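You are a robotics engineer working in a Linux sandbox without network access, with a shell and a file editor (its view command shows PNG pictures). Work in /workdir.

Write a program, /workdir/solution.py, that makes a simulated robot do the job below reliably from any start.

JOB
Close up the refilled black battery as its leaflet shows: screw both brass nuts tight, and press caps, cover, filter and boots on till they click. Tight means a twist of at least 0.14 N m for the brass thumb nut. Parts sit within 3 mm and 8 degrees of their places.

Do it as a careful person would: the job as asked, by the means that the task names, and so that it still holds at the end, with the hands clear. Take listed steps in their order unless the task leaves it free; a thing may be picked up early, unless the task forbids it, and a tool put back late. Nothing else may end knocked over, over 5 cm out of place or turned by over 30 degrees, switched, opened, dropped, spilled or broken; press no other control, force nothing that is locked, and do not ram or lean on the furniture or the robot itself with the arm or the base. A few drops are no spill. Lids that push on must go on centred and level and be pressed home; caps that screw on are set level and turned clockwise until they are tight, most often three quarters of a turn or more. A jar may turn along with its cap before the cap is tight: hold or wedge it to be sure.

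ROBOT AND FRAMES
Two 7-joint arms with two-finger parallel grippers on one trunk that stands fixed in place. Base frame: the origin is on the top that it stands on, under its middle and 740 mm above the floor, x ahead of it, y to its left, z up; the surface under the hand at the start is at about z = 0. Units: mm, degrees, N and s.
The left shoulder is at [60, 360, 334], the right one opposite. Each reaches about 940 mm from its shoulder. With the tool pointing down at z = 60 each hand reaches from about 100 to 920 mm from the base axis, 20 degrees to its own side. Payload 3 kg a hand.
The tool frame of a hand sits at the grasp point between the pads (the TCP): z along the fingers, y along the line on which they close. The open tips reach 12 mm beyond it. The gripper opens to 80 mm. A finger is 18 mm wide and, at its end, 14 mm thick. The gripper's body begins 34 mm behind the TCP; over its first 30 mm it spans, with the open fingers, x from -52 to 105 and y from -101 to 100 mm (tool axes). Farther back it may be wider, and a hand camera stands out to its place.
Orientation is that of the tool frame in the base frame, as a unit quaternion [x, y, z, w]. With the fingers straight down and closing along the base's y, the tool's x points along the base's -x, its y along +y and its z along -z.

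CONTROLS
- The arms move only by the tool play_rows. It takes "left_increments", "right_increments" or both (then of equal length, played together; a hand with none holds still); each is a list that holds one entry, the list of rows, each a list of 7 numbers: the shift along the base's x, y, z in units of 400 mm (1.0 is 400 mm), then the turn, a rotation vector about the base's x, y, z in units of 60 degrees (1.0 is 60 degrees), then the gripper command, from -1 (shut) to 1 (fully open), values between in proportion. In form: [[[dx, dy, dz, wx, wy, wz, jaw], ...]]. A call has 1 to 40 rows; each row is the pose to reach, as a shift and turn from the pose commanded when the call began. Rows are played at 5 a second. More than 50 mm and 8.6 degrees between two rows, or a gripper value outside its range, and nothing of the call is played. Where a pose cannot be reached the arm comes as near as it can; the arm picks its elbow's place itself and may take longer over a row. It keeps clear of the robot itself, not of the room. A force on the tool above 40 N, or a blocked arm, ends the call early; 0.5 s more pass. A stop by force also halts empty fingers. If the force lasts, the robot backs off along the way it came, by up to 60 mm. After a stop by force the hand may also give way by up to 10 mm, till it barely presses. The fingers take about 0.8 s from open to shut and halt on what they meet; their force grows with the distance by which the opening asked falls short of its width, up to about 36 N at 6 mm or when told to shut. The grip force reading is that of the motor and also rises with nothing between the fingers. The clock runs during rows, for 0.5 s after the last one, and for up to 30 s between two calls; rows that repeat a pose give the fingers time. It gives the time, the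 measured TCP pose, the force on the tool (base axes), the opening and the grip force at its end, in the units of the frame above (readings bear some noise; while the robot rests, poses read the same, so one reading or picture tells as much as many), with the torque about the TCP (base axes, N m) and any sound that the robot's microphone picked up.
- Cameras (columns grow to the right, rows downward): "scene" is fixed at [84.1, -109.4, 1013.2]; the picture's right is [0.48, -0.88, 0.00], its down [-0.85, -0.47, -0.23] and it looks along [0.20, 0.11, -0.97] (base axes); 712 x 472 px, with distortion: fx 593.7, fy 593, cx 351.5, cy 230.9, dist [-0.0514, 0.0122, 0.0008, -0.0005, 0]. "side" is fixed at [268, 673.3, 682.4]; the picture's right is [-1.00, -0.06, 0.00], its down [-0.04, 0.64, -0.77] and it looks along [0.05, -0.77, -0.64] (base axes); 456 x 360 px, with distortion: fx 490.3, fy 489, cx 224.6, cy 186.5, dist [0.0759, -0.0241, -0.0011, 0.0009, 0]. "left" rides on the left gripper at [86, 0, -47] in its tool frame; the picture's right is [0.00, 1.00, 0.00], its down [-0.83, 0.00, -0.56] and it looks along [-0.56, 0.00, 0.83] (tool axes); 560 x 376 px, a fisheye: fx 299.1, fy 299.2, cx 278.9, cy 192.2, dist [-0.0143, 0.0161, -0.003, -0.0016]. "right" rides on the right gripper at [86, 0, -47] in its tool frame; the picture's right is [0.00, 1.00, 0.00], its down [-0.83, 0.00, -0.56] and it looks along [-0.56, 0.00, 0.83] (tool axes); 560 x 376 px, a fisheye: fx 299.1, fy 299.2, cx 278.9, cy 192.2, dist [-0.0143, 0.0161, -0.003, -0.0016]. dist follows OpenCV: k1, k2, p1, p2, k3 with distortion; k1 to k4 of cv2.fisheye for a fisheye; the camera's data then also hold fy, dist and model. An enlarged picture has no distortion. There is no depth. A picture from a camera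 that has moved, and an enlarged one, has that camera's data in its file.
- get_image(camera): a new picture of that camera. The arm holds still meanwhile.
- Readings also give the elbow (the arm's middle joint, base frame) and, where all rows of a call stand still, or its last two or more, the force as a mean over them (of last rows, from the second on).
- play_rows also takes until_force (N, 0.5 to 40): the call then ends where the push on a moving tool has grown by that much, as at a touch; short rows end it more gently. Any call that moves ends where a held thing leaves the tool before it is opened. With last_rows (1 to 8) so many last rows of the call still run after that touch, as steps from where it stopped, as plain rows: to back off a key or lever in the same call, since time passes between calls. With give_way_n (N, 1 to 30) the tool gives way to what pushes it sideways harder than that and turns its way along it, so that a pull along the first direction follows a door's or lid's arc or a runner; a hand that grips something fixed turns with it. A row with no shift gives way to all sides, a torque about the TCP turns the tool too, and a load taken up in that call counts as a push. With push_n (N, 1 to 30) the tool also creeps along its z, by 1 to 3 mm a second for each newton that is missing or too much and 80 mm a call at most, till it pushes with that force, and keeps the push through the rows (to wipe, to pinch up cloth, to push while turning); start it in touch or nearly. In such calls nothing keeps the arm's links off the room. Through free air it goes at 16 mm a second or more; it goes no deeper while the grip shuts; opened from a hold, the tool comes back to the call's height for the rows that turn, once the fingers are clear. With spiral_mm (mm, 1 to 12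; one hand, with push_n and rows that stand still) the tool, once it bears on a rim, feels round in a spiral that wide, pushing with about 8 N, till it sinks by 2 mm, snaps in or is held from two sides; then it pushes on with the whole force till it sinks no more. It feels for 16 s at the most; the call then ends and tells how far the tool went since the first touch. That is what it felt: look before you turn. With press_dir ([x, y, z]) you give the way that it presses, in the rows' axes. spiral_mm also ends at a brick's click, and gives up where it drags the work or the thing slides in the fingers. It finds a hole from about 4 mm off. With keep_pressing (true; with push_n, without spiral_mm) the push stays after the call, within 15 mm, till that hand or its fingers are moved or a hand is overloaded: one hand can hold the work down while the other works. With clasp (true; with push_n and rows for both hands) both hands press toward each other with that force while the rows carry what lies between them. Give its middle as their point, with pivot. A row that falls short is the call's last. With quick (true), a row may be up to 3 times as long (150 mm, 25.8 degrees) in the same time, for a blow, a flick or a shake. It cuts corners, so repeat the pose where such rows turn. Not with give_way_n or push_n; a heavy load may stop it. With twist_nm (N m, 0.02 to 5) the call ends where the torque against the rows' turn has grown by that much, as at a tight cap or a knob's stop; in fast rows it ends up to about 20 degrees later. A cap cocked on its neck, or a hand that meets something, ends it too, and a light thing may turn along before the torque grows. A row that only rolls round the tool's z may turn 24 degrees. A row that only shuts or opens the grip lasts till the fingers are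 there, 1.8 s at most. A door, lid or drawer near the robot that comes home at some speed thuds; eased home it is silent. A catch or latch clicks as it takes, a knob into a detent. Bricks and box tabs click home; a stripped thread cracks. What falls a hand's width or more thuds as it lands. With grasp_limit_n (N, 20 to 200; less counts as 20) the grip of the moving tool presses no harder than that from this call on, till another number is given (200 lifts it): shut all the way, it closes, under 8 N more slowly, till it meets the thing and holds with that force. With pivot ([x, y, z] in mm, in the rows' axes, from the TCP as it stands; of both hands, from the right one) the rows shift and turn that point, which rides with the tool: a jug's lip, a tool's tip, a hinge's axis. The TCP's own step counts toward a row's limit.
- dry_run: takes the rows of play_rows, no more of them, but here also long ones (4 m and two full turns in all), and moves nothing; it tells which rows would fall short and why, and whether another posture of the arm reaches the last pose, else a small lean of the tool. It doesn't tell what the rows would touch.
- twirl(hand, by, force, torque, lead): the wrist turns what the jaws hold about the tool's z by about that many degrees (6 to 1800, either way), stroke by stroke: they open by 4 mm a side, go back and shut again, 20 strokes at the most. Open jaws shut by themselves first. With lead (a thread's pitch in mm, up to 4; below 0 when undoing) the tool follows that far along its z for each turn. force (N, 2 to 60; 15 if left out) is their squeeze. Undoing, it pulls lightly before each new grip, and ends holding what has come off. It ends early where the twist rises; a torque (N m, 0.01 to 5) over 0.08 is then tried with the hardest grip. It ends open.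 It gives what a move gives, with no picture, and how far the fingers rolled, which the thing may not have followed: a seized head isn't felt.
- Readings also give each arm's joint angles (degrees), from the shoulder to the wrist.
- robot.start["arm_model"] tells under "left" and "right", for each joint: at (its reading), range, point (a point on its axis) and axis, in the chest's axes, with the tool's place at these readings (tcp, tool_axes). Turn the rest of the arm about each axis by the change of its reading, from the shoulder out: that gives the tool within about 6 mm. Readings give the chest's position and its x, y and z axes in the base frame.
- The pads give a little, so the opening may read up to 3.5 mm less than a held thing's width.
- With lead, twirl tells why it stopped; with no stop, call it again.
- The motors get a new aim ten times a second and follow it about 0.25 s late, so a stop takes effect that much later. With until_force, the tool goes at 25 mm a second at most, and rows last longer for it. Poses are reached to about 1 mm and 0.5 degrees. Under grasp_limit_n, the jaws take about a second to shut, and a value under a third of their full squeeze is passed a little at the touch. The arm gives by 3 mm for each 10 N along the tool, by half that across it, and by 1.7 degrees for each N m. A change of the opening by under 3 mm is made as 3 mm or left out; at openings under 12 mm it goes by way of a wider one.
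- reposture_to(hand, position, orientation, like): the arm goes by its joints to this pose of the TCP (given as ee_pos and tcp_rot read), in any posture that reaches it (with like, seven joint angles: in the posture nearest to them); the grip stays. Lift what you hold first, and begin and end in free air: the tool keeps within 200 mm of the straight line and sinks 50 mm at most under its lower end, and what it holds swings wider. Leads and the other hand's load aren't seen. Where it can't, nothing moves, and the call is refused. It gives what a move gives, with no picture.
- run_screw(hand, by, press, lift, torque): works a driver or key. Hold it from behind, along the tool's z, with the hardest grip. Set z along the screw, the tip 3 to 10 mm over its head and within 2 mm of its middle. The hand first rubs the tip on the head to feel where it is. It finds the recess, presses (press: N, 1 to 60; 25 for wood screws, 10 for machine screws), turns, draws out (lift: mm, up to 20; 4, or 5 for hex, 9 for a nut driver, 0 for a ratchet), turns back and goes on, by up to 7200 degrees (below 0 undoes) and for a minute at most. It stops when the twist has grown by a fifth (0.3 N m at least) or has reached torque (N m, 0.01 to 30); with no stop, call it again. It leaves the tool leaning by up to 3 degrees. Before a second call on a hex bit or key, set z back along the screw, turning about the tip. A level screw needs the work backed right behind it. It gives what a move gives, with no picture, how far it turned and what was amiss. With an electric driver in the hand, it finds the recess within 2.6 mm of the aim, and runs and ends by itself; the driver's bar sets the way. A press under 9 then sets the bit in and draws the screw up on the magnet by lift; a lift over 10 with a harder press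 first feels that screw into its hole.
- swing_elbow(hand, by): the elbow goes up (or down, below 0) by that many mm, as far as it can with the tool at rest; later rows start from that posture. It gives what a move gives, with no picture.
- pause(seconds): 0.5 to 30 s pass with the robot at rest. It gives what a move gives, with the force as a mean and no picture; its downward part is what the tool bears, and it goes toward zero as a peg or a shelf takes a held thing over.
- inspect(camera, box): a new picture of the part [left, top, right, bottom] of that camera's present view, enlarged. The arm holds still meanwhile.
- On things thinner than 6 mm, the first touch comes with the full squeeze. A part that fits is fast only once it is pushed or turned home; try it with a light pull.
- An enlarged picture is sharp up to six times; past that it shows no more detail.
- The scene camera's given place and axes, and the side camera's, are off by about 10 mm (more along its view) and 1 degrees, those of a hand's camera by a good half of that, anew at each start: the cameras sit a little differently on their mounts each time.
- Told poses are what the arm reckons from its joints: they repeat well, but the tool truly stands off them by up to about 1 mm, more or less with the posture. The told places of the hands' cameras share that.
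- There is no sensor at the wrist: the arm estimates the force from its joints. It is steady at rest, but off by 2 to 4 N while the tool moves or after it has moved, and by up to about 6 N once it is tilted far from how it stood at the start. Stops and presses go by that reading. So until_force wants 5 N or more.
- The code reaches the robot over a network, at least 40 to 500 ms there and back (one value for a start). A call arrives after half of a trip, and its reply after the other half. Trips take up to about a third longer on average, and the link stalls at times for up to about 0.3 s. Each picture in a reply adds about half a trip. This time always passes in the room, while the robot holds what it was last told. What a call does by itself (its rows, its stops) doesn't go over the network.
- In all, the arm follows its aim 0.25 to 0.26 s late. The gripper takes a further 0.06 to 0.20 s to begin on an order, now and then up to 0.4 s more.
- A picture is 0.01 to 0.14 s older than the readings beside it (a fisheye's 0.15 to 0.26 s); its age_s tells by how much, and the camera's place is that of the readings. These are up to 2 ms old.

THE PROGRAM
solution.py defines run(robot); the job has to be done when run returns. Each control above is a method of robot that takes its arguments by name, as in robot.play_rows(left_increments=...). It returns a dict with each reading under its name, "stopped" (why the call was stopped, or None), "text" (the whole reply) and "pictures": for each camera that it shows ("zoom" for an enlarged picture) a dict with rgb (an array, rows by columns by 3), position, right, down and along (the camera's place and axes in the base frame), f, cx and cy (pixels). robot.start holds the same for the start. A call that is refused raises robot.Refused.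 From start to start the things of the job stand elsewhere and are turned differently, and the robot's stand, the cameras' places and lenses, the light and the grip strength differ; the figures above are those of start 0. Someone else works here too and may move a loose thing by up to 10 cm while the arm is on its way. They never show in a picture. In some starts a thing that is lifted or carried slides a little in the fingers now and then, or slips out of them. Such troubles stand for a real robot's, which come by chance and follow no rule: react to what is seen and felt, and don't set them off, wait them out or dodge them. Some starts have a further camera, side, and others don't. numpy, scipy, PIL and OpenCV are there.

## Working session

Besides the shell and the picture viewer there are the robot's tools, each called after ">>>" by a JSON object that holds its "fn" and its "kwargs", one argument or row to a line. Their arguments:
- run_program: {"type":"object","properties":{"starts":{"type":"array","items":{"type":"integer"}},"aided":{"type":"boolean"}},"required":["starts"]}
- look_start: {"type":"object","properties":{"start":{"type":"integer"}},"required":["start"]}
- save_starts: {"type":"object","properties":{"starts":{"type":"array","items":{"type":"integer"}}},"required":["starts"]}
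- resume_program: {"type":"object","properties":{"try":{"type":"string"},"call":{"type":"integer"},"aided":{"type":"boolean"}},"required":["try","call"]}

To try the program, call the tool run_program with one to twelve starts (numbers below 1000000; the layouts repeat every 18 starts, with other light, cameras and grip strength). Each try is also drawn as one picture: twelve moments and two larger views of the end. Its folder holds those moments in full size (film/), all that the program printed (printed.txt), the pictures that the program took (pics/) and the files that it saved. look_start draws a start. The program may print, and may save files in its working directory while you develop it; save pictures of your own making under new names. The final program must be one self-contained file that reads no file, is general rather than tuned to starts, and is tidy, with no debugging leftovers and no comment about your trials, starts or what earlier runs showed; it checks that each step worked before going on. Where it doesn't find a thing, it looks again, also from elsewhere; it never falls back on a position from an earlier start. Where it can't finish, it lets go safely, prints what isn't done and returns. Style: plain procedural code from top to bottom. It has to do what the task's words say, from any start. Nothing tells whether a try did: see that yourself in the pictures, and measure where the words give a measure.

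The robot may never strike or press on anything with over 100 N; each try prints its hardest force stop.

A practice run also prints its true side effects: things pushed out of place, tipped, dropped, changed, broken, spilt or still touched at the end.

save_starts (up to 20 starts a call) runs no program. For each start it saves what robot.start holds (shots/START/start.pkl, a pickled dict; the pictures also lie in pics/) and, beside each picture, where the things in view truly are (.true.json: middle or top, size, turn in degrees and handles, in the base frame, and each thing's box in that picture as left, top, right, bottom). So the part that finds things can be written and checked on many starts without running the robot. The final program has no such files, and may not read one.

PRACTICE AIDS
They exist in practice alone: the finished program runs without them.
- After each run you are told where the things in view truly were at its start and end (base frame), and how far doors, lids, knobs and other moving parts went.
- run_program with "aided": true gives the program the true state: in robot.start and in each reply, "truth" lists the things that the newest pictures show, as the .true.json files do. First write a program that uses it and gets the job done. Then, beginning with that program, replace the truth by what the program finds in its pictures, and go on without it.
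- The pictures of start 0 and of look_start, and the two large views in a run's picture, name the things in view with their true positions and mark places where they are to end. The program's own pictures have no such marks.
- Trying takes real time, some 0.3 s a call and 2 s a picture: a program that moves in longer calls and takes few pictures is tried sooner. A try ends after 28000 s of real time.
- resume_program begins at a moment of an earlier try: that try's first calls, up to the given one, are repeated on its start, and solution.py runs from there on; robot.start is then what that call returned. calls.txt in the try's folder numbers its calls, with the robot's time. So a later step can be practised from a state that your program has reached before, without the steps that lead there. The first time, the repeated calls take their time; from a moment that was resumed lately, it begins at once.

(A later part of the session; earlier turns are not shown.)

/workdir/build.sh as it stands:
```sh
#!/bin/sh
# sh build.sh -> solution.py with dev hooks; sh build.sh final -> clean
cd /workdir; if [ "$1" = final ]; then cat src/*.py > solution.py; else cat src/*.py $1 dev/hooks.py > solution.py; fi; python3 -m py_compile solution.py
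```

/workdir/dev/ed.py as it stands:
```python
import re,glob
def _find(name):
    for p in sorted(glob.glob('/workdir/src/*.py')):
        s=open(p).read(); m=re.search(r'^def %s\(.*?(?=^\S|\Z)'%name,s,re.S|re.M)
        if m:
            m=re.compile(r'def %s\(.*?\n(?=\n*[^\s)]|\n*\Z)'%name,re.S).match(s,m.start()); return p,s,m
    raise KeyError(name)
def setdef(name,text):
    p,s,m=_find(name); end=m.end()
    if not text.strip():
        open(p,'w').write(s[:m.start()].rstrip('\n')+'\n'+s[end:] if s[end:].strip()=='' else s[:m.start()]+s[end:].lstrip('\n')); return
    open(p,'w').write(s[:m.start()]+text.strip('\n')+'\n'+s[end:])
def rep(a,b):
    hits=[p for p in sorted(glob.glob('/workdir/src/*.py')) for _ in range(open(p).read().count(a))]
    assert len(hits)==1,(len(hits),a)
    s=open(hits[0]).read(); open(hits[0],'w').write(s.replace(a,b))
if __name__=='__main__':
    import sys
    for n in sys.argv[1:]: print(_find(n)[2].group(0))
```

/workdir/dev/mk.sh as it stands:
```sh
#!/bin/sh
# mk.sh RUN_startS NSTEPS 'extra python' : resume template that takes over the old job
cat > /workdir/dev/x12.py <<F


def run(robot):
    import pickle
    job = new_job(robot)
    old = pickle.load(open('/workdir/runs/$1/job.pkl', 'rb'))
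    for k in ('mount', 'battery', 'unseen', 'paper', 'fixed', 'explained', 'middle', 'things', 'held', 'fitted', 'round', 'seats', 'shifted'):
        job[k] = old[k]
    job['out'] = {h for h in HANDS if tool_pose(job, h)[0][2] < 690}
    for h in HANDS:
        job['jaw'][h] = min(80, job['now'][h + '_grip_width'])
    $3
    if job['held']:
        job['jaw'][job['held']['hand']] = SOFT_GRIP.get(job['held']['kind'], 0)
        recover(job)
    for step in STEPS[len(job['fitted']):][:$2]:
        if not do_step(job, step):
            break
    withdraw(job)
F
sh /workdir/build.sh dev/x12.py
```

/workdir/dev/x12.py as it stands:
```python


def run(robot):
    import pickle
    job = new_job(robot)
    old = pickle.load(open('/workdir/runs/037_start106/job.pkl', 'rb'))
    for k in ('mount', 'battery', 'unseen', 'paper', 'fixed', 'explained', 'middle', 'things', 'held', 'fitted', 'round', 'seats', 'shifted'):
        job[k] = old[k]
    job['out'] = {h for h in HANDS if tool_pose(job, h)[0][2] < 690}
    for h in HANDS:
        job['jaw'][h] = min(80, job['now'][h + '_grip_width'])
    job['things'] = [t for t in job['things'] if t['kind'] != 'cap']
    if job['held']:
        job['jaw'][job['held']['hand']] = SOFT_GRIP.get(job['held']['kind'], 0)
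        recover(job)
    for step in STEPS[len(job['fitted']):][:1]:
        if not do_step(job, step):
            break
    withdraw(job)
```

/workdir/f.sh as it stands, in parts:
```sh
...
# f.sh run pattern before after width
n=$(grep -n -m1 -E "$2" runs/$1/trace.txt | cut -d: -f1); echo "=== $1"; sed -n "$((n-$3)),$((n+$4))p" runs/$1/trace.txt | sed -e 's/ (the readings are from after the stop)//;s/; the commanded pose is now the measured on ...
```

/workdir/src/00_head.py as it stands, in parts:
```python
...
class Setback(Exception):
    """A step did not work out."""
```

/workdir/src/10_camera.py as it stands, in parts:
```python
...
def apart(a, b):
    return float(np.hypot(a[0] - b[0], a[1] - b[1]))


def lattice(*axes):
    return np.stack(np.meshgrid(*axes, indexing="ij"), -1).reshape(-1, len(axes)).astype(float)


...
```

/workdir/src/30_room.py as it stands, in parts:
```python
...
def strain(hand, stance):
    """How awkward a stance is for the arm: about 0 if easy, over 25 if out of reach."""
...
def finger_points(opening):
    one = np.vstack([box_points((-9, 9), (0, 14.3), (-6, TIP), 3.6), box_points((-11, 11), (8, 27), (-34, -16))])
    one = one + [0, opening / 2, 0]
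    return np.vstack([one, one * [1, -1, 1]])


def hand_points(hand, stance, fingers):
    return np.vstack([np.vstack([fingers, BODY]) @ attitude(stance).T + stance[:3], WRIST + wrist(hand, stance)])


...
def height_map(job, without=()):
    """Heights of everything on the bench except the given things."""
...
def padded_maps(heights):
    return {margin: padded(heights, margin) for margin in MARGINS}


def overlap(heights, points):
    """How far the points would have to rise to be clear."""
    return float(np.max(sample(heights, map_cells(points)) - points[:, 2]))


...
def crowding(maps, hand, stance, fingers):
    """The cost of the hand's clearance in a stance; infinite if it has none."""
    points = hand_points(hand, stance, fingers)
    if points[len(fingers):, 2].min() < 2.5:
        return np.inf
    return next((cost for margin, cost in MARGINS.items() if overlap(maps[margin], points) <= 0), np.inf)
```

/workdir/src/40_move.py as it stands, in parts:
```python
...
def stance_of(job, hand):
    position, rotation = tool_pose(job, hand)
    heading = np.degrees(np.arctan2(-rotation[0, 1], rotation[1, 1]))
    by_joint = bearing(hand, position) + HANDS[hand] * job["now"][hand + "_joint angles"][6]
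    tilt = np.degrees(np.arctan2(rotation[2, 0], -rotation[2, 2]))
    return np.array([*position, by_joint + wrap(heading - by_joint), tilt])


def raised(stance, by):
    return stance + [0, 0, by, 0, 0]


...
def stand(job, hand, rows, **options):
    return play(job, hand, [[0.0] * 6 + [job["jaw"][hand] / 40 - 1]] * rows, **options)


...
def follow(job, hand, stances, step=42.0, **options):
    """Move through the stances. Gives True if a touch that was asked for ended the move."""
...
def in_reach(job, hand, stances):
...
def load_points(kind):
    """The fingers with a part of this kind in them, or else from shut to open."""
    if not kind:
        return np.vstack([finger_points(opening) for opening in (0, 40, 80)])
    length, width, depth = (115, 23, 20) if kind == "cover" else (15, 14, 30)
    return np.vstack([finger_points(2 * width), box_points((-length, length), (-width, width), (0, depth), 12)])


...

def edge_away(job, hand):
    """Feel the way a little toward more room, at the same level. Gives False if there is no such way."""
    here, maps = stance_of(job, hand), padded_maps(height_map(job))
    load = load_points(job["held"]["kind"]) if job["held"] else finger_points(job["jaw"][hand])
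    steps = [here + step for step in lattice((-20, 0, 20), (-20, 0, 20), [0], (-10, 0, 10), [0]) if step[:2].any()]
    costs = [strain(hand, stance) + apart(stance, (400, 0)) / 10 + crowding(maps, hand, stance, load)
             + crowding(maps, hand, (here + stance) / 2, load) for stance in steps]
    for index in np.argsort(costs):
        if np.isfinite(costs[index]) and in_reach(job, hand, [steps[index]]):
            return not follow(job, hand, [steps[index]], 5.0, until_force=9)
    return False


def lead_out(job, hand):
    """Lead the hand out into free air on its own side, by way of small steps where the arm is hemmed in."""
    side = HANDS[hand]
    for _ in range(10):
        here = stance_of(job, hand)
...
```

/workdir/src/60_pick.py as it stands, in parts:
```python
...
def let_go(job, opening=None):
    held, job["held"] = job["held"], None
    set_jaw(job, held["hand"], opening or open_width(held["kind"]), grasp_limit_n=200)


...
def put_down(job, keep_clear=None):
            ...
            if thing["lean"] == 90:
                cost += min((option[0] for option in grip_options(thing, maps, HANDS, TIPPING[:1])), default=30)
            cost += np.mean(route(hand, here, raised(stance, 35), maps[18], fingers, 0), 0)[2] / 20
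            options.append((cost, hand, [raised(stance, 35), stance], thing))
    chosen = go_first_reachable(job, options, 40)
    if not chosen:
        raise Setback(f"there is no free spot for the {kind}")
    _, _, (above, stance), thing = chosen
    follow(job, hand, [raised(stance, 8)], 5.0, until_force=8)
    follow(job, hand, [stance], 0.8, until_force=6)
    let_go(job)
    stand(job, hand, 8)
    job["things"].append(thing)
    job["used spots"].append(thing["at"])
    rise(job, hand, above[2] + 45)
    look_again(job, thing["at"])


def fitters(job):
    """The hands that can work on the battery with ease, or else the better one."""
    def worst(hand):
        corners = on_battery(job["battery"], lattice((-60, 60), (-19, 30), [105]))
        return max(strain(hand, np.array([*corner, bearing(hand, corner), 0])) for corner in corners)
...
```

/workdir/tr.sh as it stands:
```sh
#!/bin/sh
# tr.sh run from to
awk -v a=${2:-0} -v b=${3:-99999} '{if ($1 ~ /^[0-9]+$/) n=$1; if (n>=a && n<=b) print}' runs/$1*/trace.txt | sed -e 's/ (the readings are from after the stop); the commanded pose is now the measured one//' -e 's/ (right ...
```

```bash
cd /workdir && grep -v -E '  dry|  battery|look_down' runs/040*/trace.txt | sed -e 's/, /,/g' -e 's/Tz [-0-9.]* //' -e 's/F \[[^]]*\]//' | grep -v -E 'chose.*,3[0-9][0-9]\.0,[-0-9.]*,[0-9.]*\]' | cut -c1-150 | head -60
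```

```text
  chose None
  chose None
12 365.1 go_any_way<lead_out  r [439.7,-399.6,400.8]  w 80.0 0.1  
13 368.1 take_posture<park reposture_to r [506.1,-479.5,706.3]  w 80.0 0.1  
14 371.2 take_posture<limber reposture_to l [439.4,400.3,399.6]  w 0.0 22.8  
  chose None
  chose None
  chose None
45 407.4 travel<move_part  l [59.6,-29.4,88.6]  w 80.0 0.1  
  chose (18.3,'left',[60.0,-30.0,19.0,-18.0,54.0],[32,27,39,138,30,59,31])
46 408.8 pick_up<move_part  l [59.6,-29.4,88.6]  w 22.6 0.1  
47 410.1 pick_up<move_part  l [59.6,-29.4,88.6]  w 51.9 0.0  
48 412.7 lower<pick_up  l [60.2,-29.8,49.1]  w 51.9 0.0  left hand out of reach,approached as far as the arm can: row 10 (row 10: the arm would meet t
!! cap: the arm fell short of its aim
50 414.4 recover  l [59.9,-29.9,169.8]  w 51.9 0.1  
  chose None
  chose None
53 424.2 go_any_way<lead_out  l [440.1,400.1,400.1]  w 51.9 0.1  
54 427.2 take_posture<park reposture_to l [506.1,480.4,706.4]  w 51.9 0.1  
55 430.4 take_posture<limber reposture_to r [439.5,-399.8,399.6]  w 80.0 0.0  
57 435.3 travel<move_part  r [199.7,-46.6,166.8]  w 80.0 0.0  
58 437.9 travel<move_part  r [60.1,-30.3,88.7]  w 80.0 0.1  
  chose (24.5,'right',[60.0,-30.0,19.0,-18.0,54.0],[33,10,35,160,75,51,17])
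59 439.5 pick_up<move_part  r [60.0,-30.4,88.7]  w 22.6 0.1  
60 440.9 pick_up<move_part  r [60.0,-30.4,88.6]  w 51.5 0.0  
61 443.4 lower<pick_up  r [60.3,-30.3,48.3]  w 51.5 0.1  right hand out of reach,approached as far as the arm can: row 10 (row 10: the arm would meet 
!! cap: the arm fell short of its aim
63 445.1 recover  r [60.3,-30.6,169.8]  w 51.5 0.1  
  chose None
  chose None
65 454.9 go_any_way<lead_out  r [440.2,-399.6,399.7]  w 51.5 0.0  
66 458.1 take_posture<park reposture_to r [505.7,-480.3,706.6]  w 51.5 0.2  
67 461.2 take_posture<limber reposture_to l [439.9,400.2,400.2]  w 51.9 0.0  
70 465.3 go_any_way<lead_out  l [440.0,399.9,399.3]  w 51.9 0.0  
71 468.6 take_posture<park reposture_to l [506.3,480.1,705.9]  w 51.9 0.0  
72 471.8 take_posture<limber reposture_to r [439.7,-400.1,400.3]  w 51.5 0.1  
75 475.8 go_any_way<lead_out  r [439.9,-400.2,399.5]  w 51.5 0.0  
76 476.6 take_posture<limber reposture_to r [439.9,-400.2,399.5]  w 51.5 0.1  
78 480.5 go_any_way<lead_out  r [440.1,-400.1,400.4]  w 51.5 0.0  
79 483.7 take_posture<park reposture_to r [506.5,-480.0,706.6]  w 51.5 0.1  
80 486.8 take_posture<limber reposture_to l [439.9,399.8,400.1]  w 51.9 0.1  
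83 490.9 go_any_way<lead_out  l [440.1,399.9,400.2]  w 51.9 0.1  
84 494.0 take_posture<park reposture_to l [506.0,479.9,706.2]  w 51.9 0.0  
85 497.2 take_posture<limber reposture_to r [439.8,-400.1,400.0]  w 51.5 0.1  
  chose None
88 524.8 travel<move_part  r [342.6,-65.9,164.8]  w 51.5 0.0  
89 527.2 travel<move_part  r [310.5,46.1,108.9]  w 51.5 0.1  
  chose (3.8,'right',[310.0,46.0,17.0,96.0,30.0],[36,25,28,122,-29,66,-12])
90 528.6 pick_up<move_part  r [310.5,46.0,108.8]  w 27.7 0.1  
91 530.2 lower<pick_up  r [310.1,45.6,95.7]  w 27.7 0.0  
92 531.8 lower<pick_up  r [310.1,46.0,87.1]  w 27.7 0.0  
  sight nut [309.5  42.7] 0.96
94 535.5 lower<pick_up  r [309.8,44.0,25.8]  w 27.7 0.0  
95 537.3 lower<pick_up  r [309.3,44.4,16.4]  w 27.7 0.2  
96 538.7 close_jaw<pick_up  r [309.4,44.4,16.4]  w 16.8 29.1  
97 540.3 pick_up<move_part  r [308.9,43.3,56.7]  w 16.8 28.7  
99 550.4 travel<put_down  r [323.4,132.5,51.6]  w 16.8 28.6  
100 551.8 travel<put_down  r [324.9,140.0,51.6]  w 16.8 28.9  
  chose (4.5,'right',[325.0,141.0,16.0,105.0,30.0],[46,44,25,100,-37,70,-15])
101 553.9 put_down<move_part  r [324.6,140.1,24.6]  w 16.8 29.0  
```

```bash
cd /workdir && n=$(grep -n -m1 'no way out' runs/040*/trace.txt | cut -d: -f1); head -$n runs/040*/trace.txt | grep -v -E '  dry|  battery|look_down|posture|lead_out' | sed -e 's/, /,/g' -e 's/Tz [-0-9.]* //' -e 's/F \[[^]]*\]//' -e 's/[a-z]* hand out of reach,approached as far as the arm can//' | tail -16 | cut -c1-190; sed -n "$((n-3)),$((n))p" runs/040*/trace.txt | cut -c1-220; grep -m1 'out of reach' runs/040*/trace.txt | cut -c100-400
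```

```text
165 719.9 push_battery<shift_battery  l [292.7,-120.6,103.9]  w 43.7 0.1  
  chose (0.4,'left',[327.0,-44.0,333.0,-35.0,34.0],[29,11,25,104,7,98,19])
  chose None
  chose None
172 733.9 travel<move_part  l [65.3,-1.4,88.2]  w 80.0 0.1  
  chose (18.8,'left',[66.0,-1.0,19.0,-6.0,54.0],[36,19,32,146,45,57,25])
173 735.5 pick_up<move_part  l [65.3,-1.4,88.0]  w 23.0 0.0  
174 736.9 pick_up<move_part  l [65.3,-1.4,88.0]  w 51.9 0.0  
175 740.5 lower<pick_up  l [66.0,-1.4,28.0]  w 51.9 0.0  
176 742.3 lower<pick_up  l [66.1,-1.4,18.6]  w 51.9 0.0  
177 743.6 close_jaw<pick_up  l [66.0,-1.4,18.7]  w 12.9 1.6  
178 744.8 close_jaw<pick_up  l [66.0,-1.4,18.6]  w 18.7 0.1  
179 746.0 close_jaw<pick_up  l [66.0,-1.4,18.6]  w 12.5 2.0  
180 746.8 pick_up<move_part  l [65.7,-1.0,24.7]  w 12.5 1.8  : row 1 (row 1: the arm would meet the robot's body; short by 6.0 mm and 0.0 degrees)
!! cap: the arm fell short of its aim
!! cap: the arm finds no way out
213   dry l row 1, 2, 3, 4, 5, 6, 7 (row 1: the arm would meet the robot's body; short by 41.0 mm and 0.0 degrees; another posture of the arm reaches the last pose)
214   dry l row 1, 2, 3, 4, 5, 6, 7 (row 1: the arm would meet the robot's body; short by 41.0 mm and 0.0 degrees; another posture of the arm reaches the last pose)
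215   dry l row 1, 2, 3, 4, 5, 6, 7 (row 1: the arm would meet the robot's body; short by 41.0 mm and 0.0 degrees; another posture of the arm reaches the last pose)
!! cap: the arm finds no way out
of reach, approached as far as the arm can: row 10 (row 10: the arm would meet the robot's body; short by 7.0 mm and 0.0 degrees)
```

```bash
cd /workdir && cat > /tmp/e.py <<'E'
import sys; sys.path.insert(0,'/workdir/dev')
from ed import *
setdef('edge_away','''def edge_away(job, hand):
    """Feel the way a little toward more room, at the same level. Gives False if there is no such way."""
    here, maps = stance_of(job, hand), padded_maps(height_map(job))
    load = load_points(job["held"]["kind"]) if job["held"] else finger_points(job["jaw"][hand])

    def clash(stance):
        return max(0, overlap(maps[2], hand_points(hand, stance, load)))

    def cost(stance):
        return strain(hand, stance) + apart(stance, (400, 0)) / 10 + min(12, crowding(maps, hand, stance, load))

    steps = [here + step for step in lattice((-20, 0, 20), (-20, 0, 20), [0], (-10, 0, 10), [0]) if step[:2].any()]
    for stance in sorted(steps, key=cost):
        if max(clash(stance), clash((here + stance) / 2)) < clash(here) + 0.1 and in_reach(job, hand, [stance]):
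            return not follow(job, hand, [stance], 5.0, until_force=9)
    return False
''')
E
python3 /tmp/e.py; grep -E ' 74[4-7]\.[0-9]' runs/040*/calls.txt | cut -c1-100 | head -5;  sh dev/mk.sh 040_start106 1 "pass"
```

```text
425 744.8 s play_rows
426 746.0 s play_rows
427 746.8 s play_rows
428 746.9 s dry_run
429 747.0 s dry_run
```

>>> {"fn": "resume_program", "kwargs": {
  "try": "040_start106",
  "call": 427
}}

```text
start 106: the program ran to its end; ended at 1388 s after 376 calls; force stops 0; side effects: none; picture: runs/041_start106/film.png
truly, at the start (base frame, mm): refilled battery middle [292.0, -64.0, 58.0], turned 90.0 degrees; terminal spacer middle [431.0, -211.0, 5.0], turned -168.0 degrees; terminal spacer middle [201.0, -139.0, 5.0], turned -178.0 degrees; rubber valve cap middle [91.0, 160.0, 6.0], turned -95.0 degrees; rubber valve cap middle [237.0, 158.0, 6.0], turned 160.0 degrees; rubber valve cap middle [178.0, 141.0, 6.0], turned 96.0 degrees; rubber valve cap middle [135.0, -107.0, 6.0], turned -125.0 degrees; rubber valve cap middle [179.0, -98.0, 6.0], turned -140.0 degrees; rubber valve cap middle [386.0, 85.0, 6.0], turned 159.0 degrees; long valve cover middle [441.0, 39.0, 7.0], turned 85.0 degrees; white vent filter middle [281.0, -276.0, 9.0], turned 63.0 degrees; brass thumb nut middle [80.0, -242.0, 6.0], turned -173.0 degrees; brass thumb nut middle [309.0, 42.0, 6.0], turned -103.0 degrees; red terminal boot middle [367.0, -183.0, 15.0], turned 121.0 degrees; black terminal boot middle [207.0, -200.0, 15.0], turned -41.0 degrees; leaflet middle [604.0, -95.0, 133.0], turned -89.0 degrees
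truly, at the end (base frame, mm): refilled battery middle [291.0, -22.0, 58.0], turned 90.0 degrees; terminal spacer middle [400.0, 169.0, 5.0], turned -174.0 degrees; terminal spacer middle [201.0, -139.0, 5.0], turned -178.0 degrees; rubber valve cap middle [310.0, -10.0, 86.0], turned -136.0 degrees; rubber valve cap middle [310.0, -34.0, 86.0], turned 140.0 degrees; rubber valve cap middle [310.0, 13.0, 86.0], turned 58.0 degrees; rubber valve cap middle [310.0, -81.0, 86.0], turned -78.0 degrees; rubber valve cap middle [310.0, 37.0, 86.0], turned 165.0 degrees; rubber valve cap middle [310.0, -57.0, 86.0], turned -122.0 degrees; long valve cover middle [441.0, 39.0, 7.0], turned 85.0 degrees; white vent filter middle [281.0, -276.0, 9.0], turned 63.0 degrees; brass thumb nut middle [80.0, -242.0, 6.0], turned -173.0 degrees; brass thumb nut middle [325.0, 139.0, 6.0], turned -94.0 degrees; red terminal boot middle [367.0, -183.0, 15.0], turned 121.0 degrees; black terminal boot middle [207.0, -200.0, 15.0], turned -41.0 degrees
cap: the cap rests otherwise than it seemed from afar
```

```bash
cd /workdir && grep -E 'let_go|close_jaw|^!!|  sight|edge_away' runs/041*/trace.txt | sed -e 's/, /,/g' -e 's/Tz [-0-9.]* //' -e 's/F \[[^]]*\]//' | cut -c1-110; grep -E 'chose \([0-9.-]*, .[a-z]*., \[[-0-9.]*, [-0-9.]*, [12][0-9]\.0' runs/041*/trace.txt | cut -c1-62
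```

```text
22 751.2 edge_away<lead_out  l [65.9,-21.1,24.1]  w 12.5 2.5  
  sight spacer [ 430.8 -211. ] 0.84
  sight spacer [ 431. -211.] 1.0
166 1007.2 close_jaw<pick_up  r [431.0,-211.0,13.9]  w 12.5 29.3  
173 1027.0 let_go<put_down  r [399.8,169.2,14.4]  w 23.4 0.1  
  sight cap [ 500.2 -210.1] 1.0
  sight cap [ 500.2 -210.2] 0.84
193 1067.7 close_jaw<pick_up  l [495.8,-209.8,18.2]  w 5.9 29.1  
199 1081.0 let_go<put_down  l [458.5,-148.1,18.2]  w 22.6 0.0  
  sight cap [ 464.5 -141.7] 0.98
218 1119.4 close_jaw<pick_up  r [459.2,-137.7,16.0]  w 12.9 2.3  
226 1135.5 let_go<put_down  r [271.1,170.9,87.0]  w 23.0 0.1  
!! cap: the cap rests otherwise than it seemed from afar
  sight cap [449.  237.3] 0.84
281 1221.8 close_jaw<pick_up  l [447.8,236.6,16.4]  w 12.9 2.5  
289 1240.4 let_go<put_down  l [285.4,-221.0,15.4]  w 22.6 0.0  
  sight cap [ 277.4 -216.9] 0.84
313 1292.2 close_jaw<pick_up  l [270.7,-217.3,16.6]  w 12.1 3.3  
324 1309.3 let_go<put_down  l [271.1,-220.8,16.1]  w 23.0 0.0  
  sight cap [ 265.5 -220.8] 0.8
  sight cap [ 265.5 -221.2] 0.89
348 1343.7 close_jaw<pick_up  l [265.2,-221.1,14.9]  w 12.1 3.4  
363 1365.2 let_go<set_on  l [309.9,36.2,97.0]  w 23.0 0.0  
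  chose (0.2, 'right', [431.0, -212.0, 14.0, 30.0, 0.0], [9, 8
  chose (7.7, 'right', [400.0, 169.0, 14.0, 30.0, 0.0], [46, 3
  chose (17.0, 'left', [496.0, -210.0, 19.0, -183.0, 54.0], [4
  chose (11.6, 'left', [458.0, -148.0, 19.0, -135.0, 54.0], [4
  chose (-4.7, 'right', [459.0, -138.0, 16.0, -35.0, -26.0], [
  chose (13.3, 'right', [271.0, 170.0, 15.0, 15.0, 50.0], [52,
  chose (1.6, 'left', [450.0, 238.0, 14.0, 26.0, 0.0], [5, 9, 
  chose (-11.1, 'left', [448.0, 237.0, 16.0, 36.0, -26.0], [85
  chose (11.0, 'left', [285.0, -221.0, 15.0, -0.0, 50.0], [43,
  chose (-10.0, 'left', [271.0, -217.0, 16.0, 1.0, -26.0], [-7
  chose (16.9, 'left', [271.0, -221.0, 16.0, 0.0, 50.0], [-99,
  chose (0.4, 'left', [265.0, -219.0, 15.0, -60.0, 0.0], [-81,
```

```bash
cd /workdir && ./tr.sh 041 22 62 170 | grep -v -E 'dry|  battery' | sed -e 's/Tz [-0-9.]* //' | head -16; grep -E '^(22[4-6]) ' runs/041*/trace.txt | cut -c1-150
```

```text
22 751.2 edge_away<lead_out  l [65.9,-21.1,24.1] F [-1.2,2.9,-0.2] w 12.5 2.5  
24 757.9 go_any_way<lead_out  l [440.1,400.1,399.9] F [1.4,-0.2,0.5] w 12.5 2.4  
25 761.2 take_posture<park reposture_to l [505.3,479.9,706.1] F [-0.1,-0.2,0.7] w 12.5 2.6  
26 764.4 take_posture<limber reposture_to r [439.7,-400.0,399.8] F [-0.1,0.5,-0.2] w 51.5 0.0  
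28 768.3 travel<look_down  r [258.2,-76.7,393.4] F [-0.5,1.3,-0.1] w 51.5 0.0  
  chose (0.4,'right',[258.0,-77.0,393.0,35.0,34.0],[21,-18,25,125,13,105,8])
29 769.5 look_down<search  r [258.2,-76.7,393.4] F [-0.5,1.3,-0.1] w 80.0 0.0  
33 776.1 travel<look_down  r [412.3,-83.9,393.1] F [0.0,1.0,0.1] w 80.0 0.1  
  chose (0.4,'right',[412.0,-84.0,393.0,24.0,34.0],[15,3,20,104,6,106,12])
36 780.9 travel<look_down  r [177.8,59.5,393.2] F [0.2,0.8,0.3] w 80.0 0.0  
  chose (0.5,'right',[177.0,60.0,393.0,46.0,34.0],[31,-2,37,110,13,104,20])
39 785.7 travel<look_down  r [272.8,-148.5,366.3] F [-0.8,2.5,0.3] w 80.0 0.1  
  chose (3.0,'right',[273.0,-149.0,366.0,33.0,50.0],[19,-12,20,127,8,114,3])
43 792.5 travel<look_down  r [317.2,-78.5,393.4] F [-0.9,-0.1,0.5] w 80.0 0.0  
  chose (0.4,'right',[317.0,-79.0,393.0,30.0,34.0],[19,-10,22,118,10,105,10])
47 799.1 travel<look_down  r [138.7,-67.9,392.5] F [0.4,2.1,0.3] w 80.0 0.1  
224 1132.8 put_down<move_part  r [271.3, 170.4, 87.6] F [-0.5, 3.0, -0.6] Tz 0.04 w 12.9 1.9  stopped in row 10 (right hand): TOUCH
225 1134.3 put_down<move_part  r [270.9, 170.7, 86.6] F [-0.7, 2.9, -0.1] Tz 0.04 w 12.9 1.2  stopped in row 4 (right hand): TOUCH
226 1135.5 let_go<put_down  r [271.1, 170.9, 87.0] F [0.1, 2.0, 2.0] Tz -0.06 w 23.0 0.1  
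```

```bash
cd /workdir && cat > /tmp/e.py <<'E'
import sys; sys.path.insert(0,'/workdir/dev')
from ed import *
rep('''    follow(job, hand, [raised(stance, 8)], 5.0, until_force=8)
    follow(job, hand, [stance], 0.8, until_force=6)
    let_go(job)
    stand(job, hand, 8)
    job["things"].append(thing)
    job["used spots"].append(thing["at"])
''','''    job["used spots"].append(thing["at"])
    follow(job, hand, [raised(stance, 8)], 5.0, until_force=8)
    follow(job, hand, [stance], 0.8, until_force=6)
    if stance_of(job, hand)[2] > stance[2] + 15:
        raise Setback("the hand met something on its way down")
    let_go(job)
    stand(job, hand, 8)
    job["things"].append(thing)
''')
E
python3 /tmp/e.py; sh build.sh; awk 'length>120' src/*.py; cp -r src dev/src_bak8
```

```text
(no output)
```

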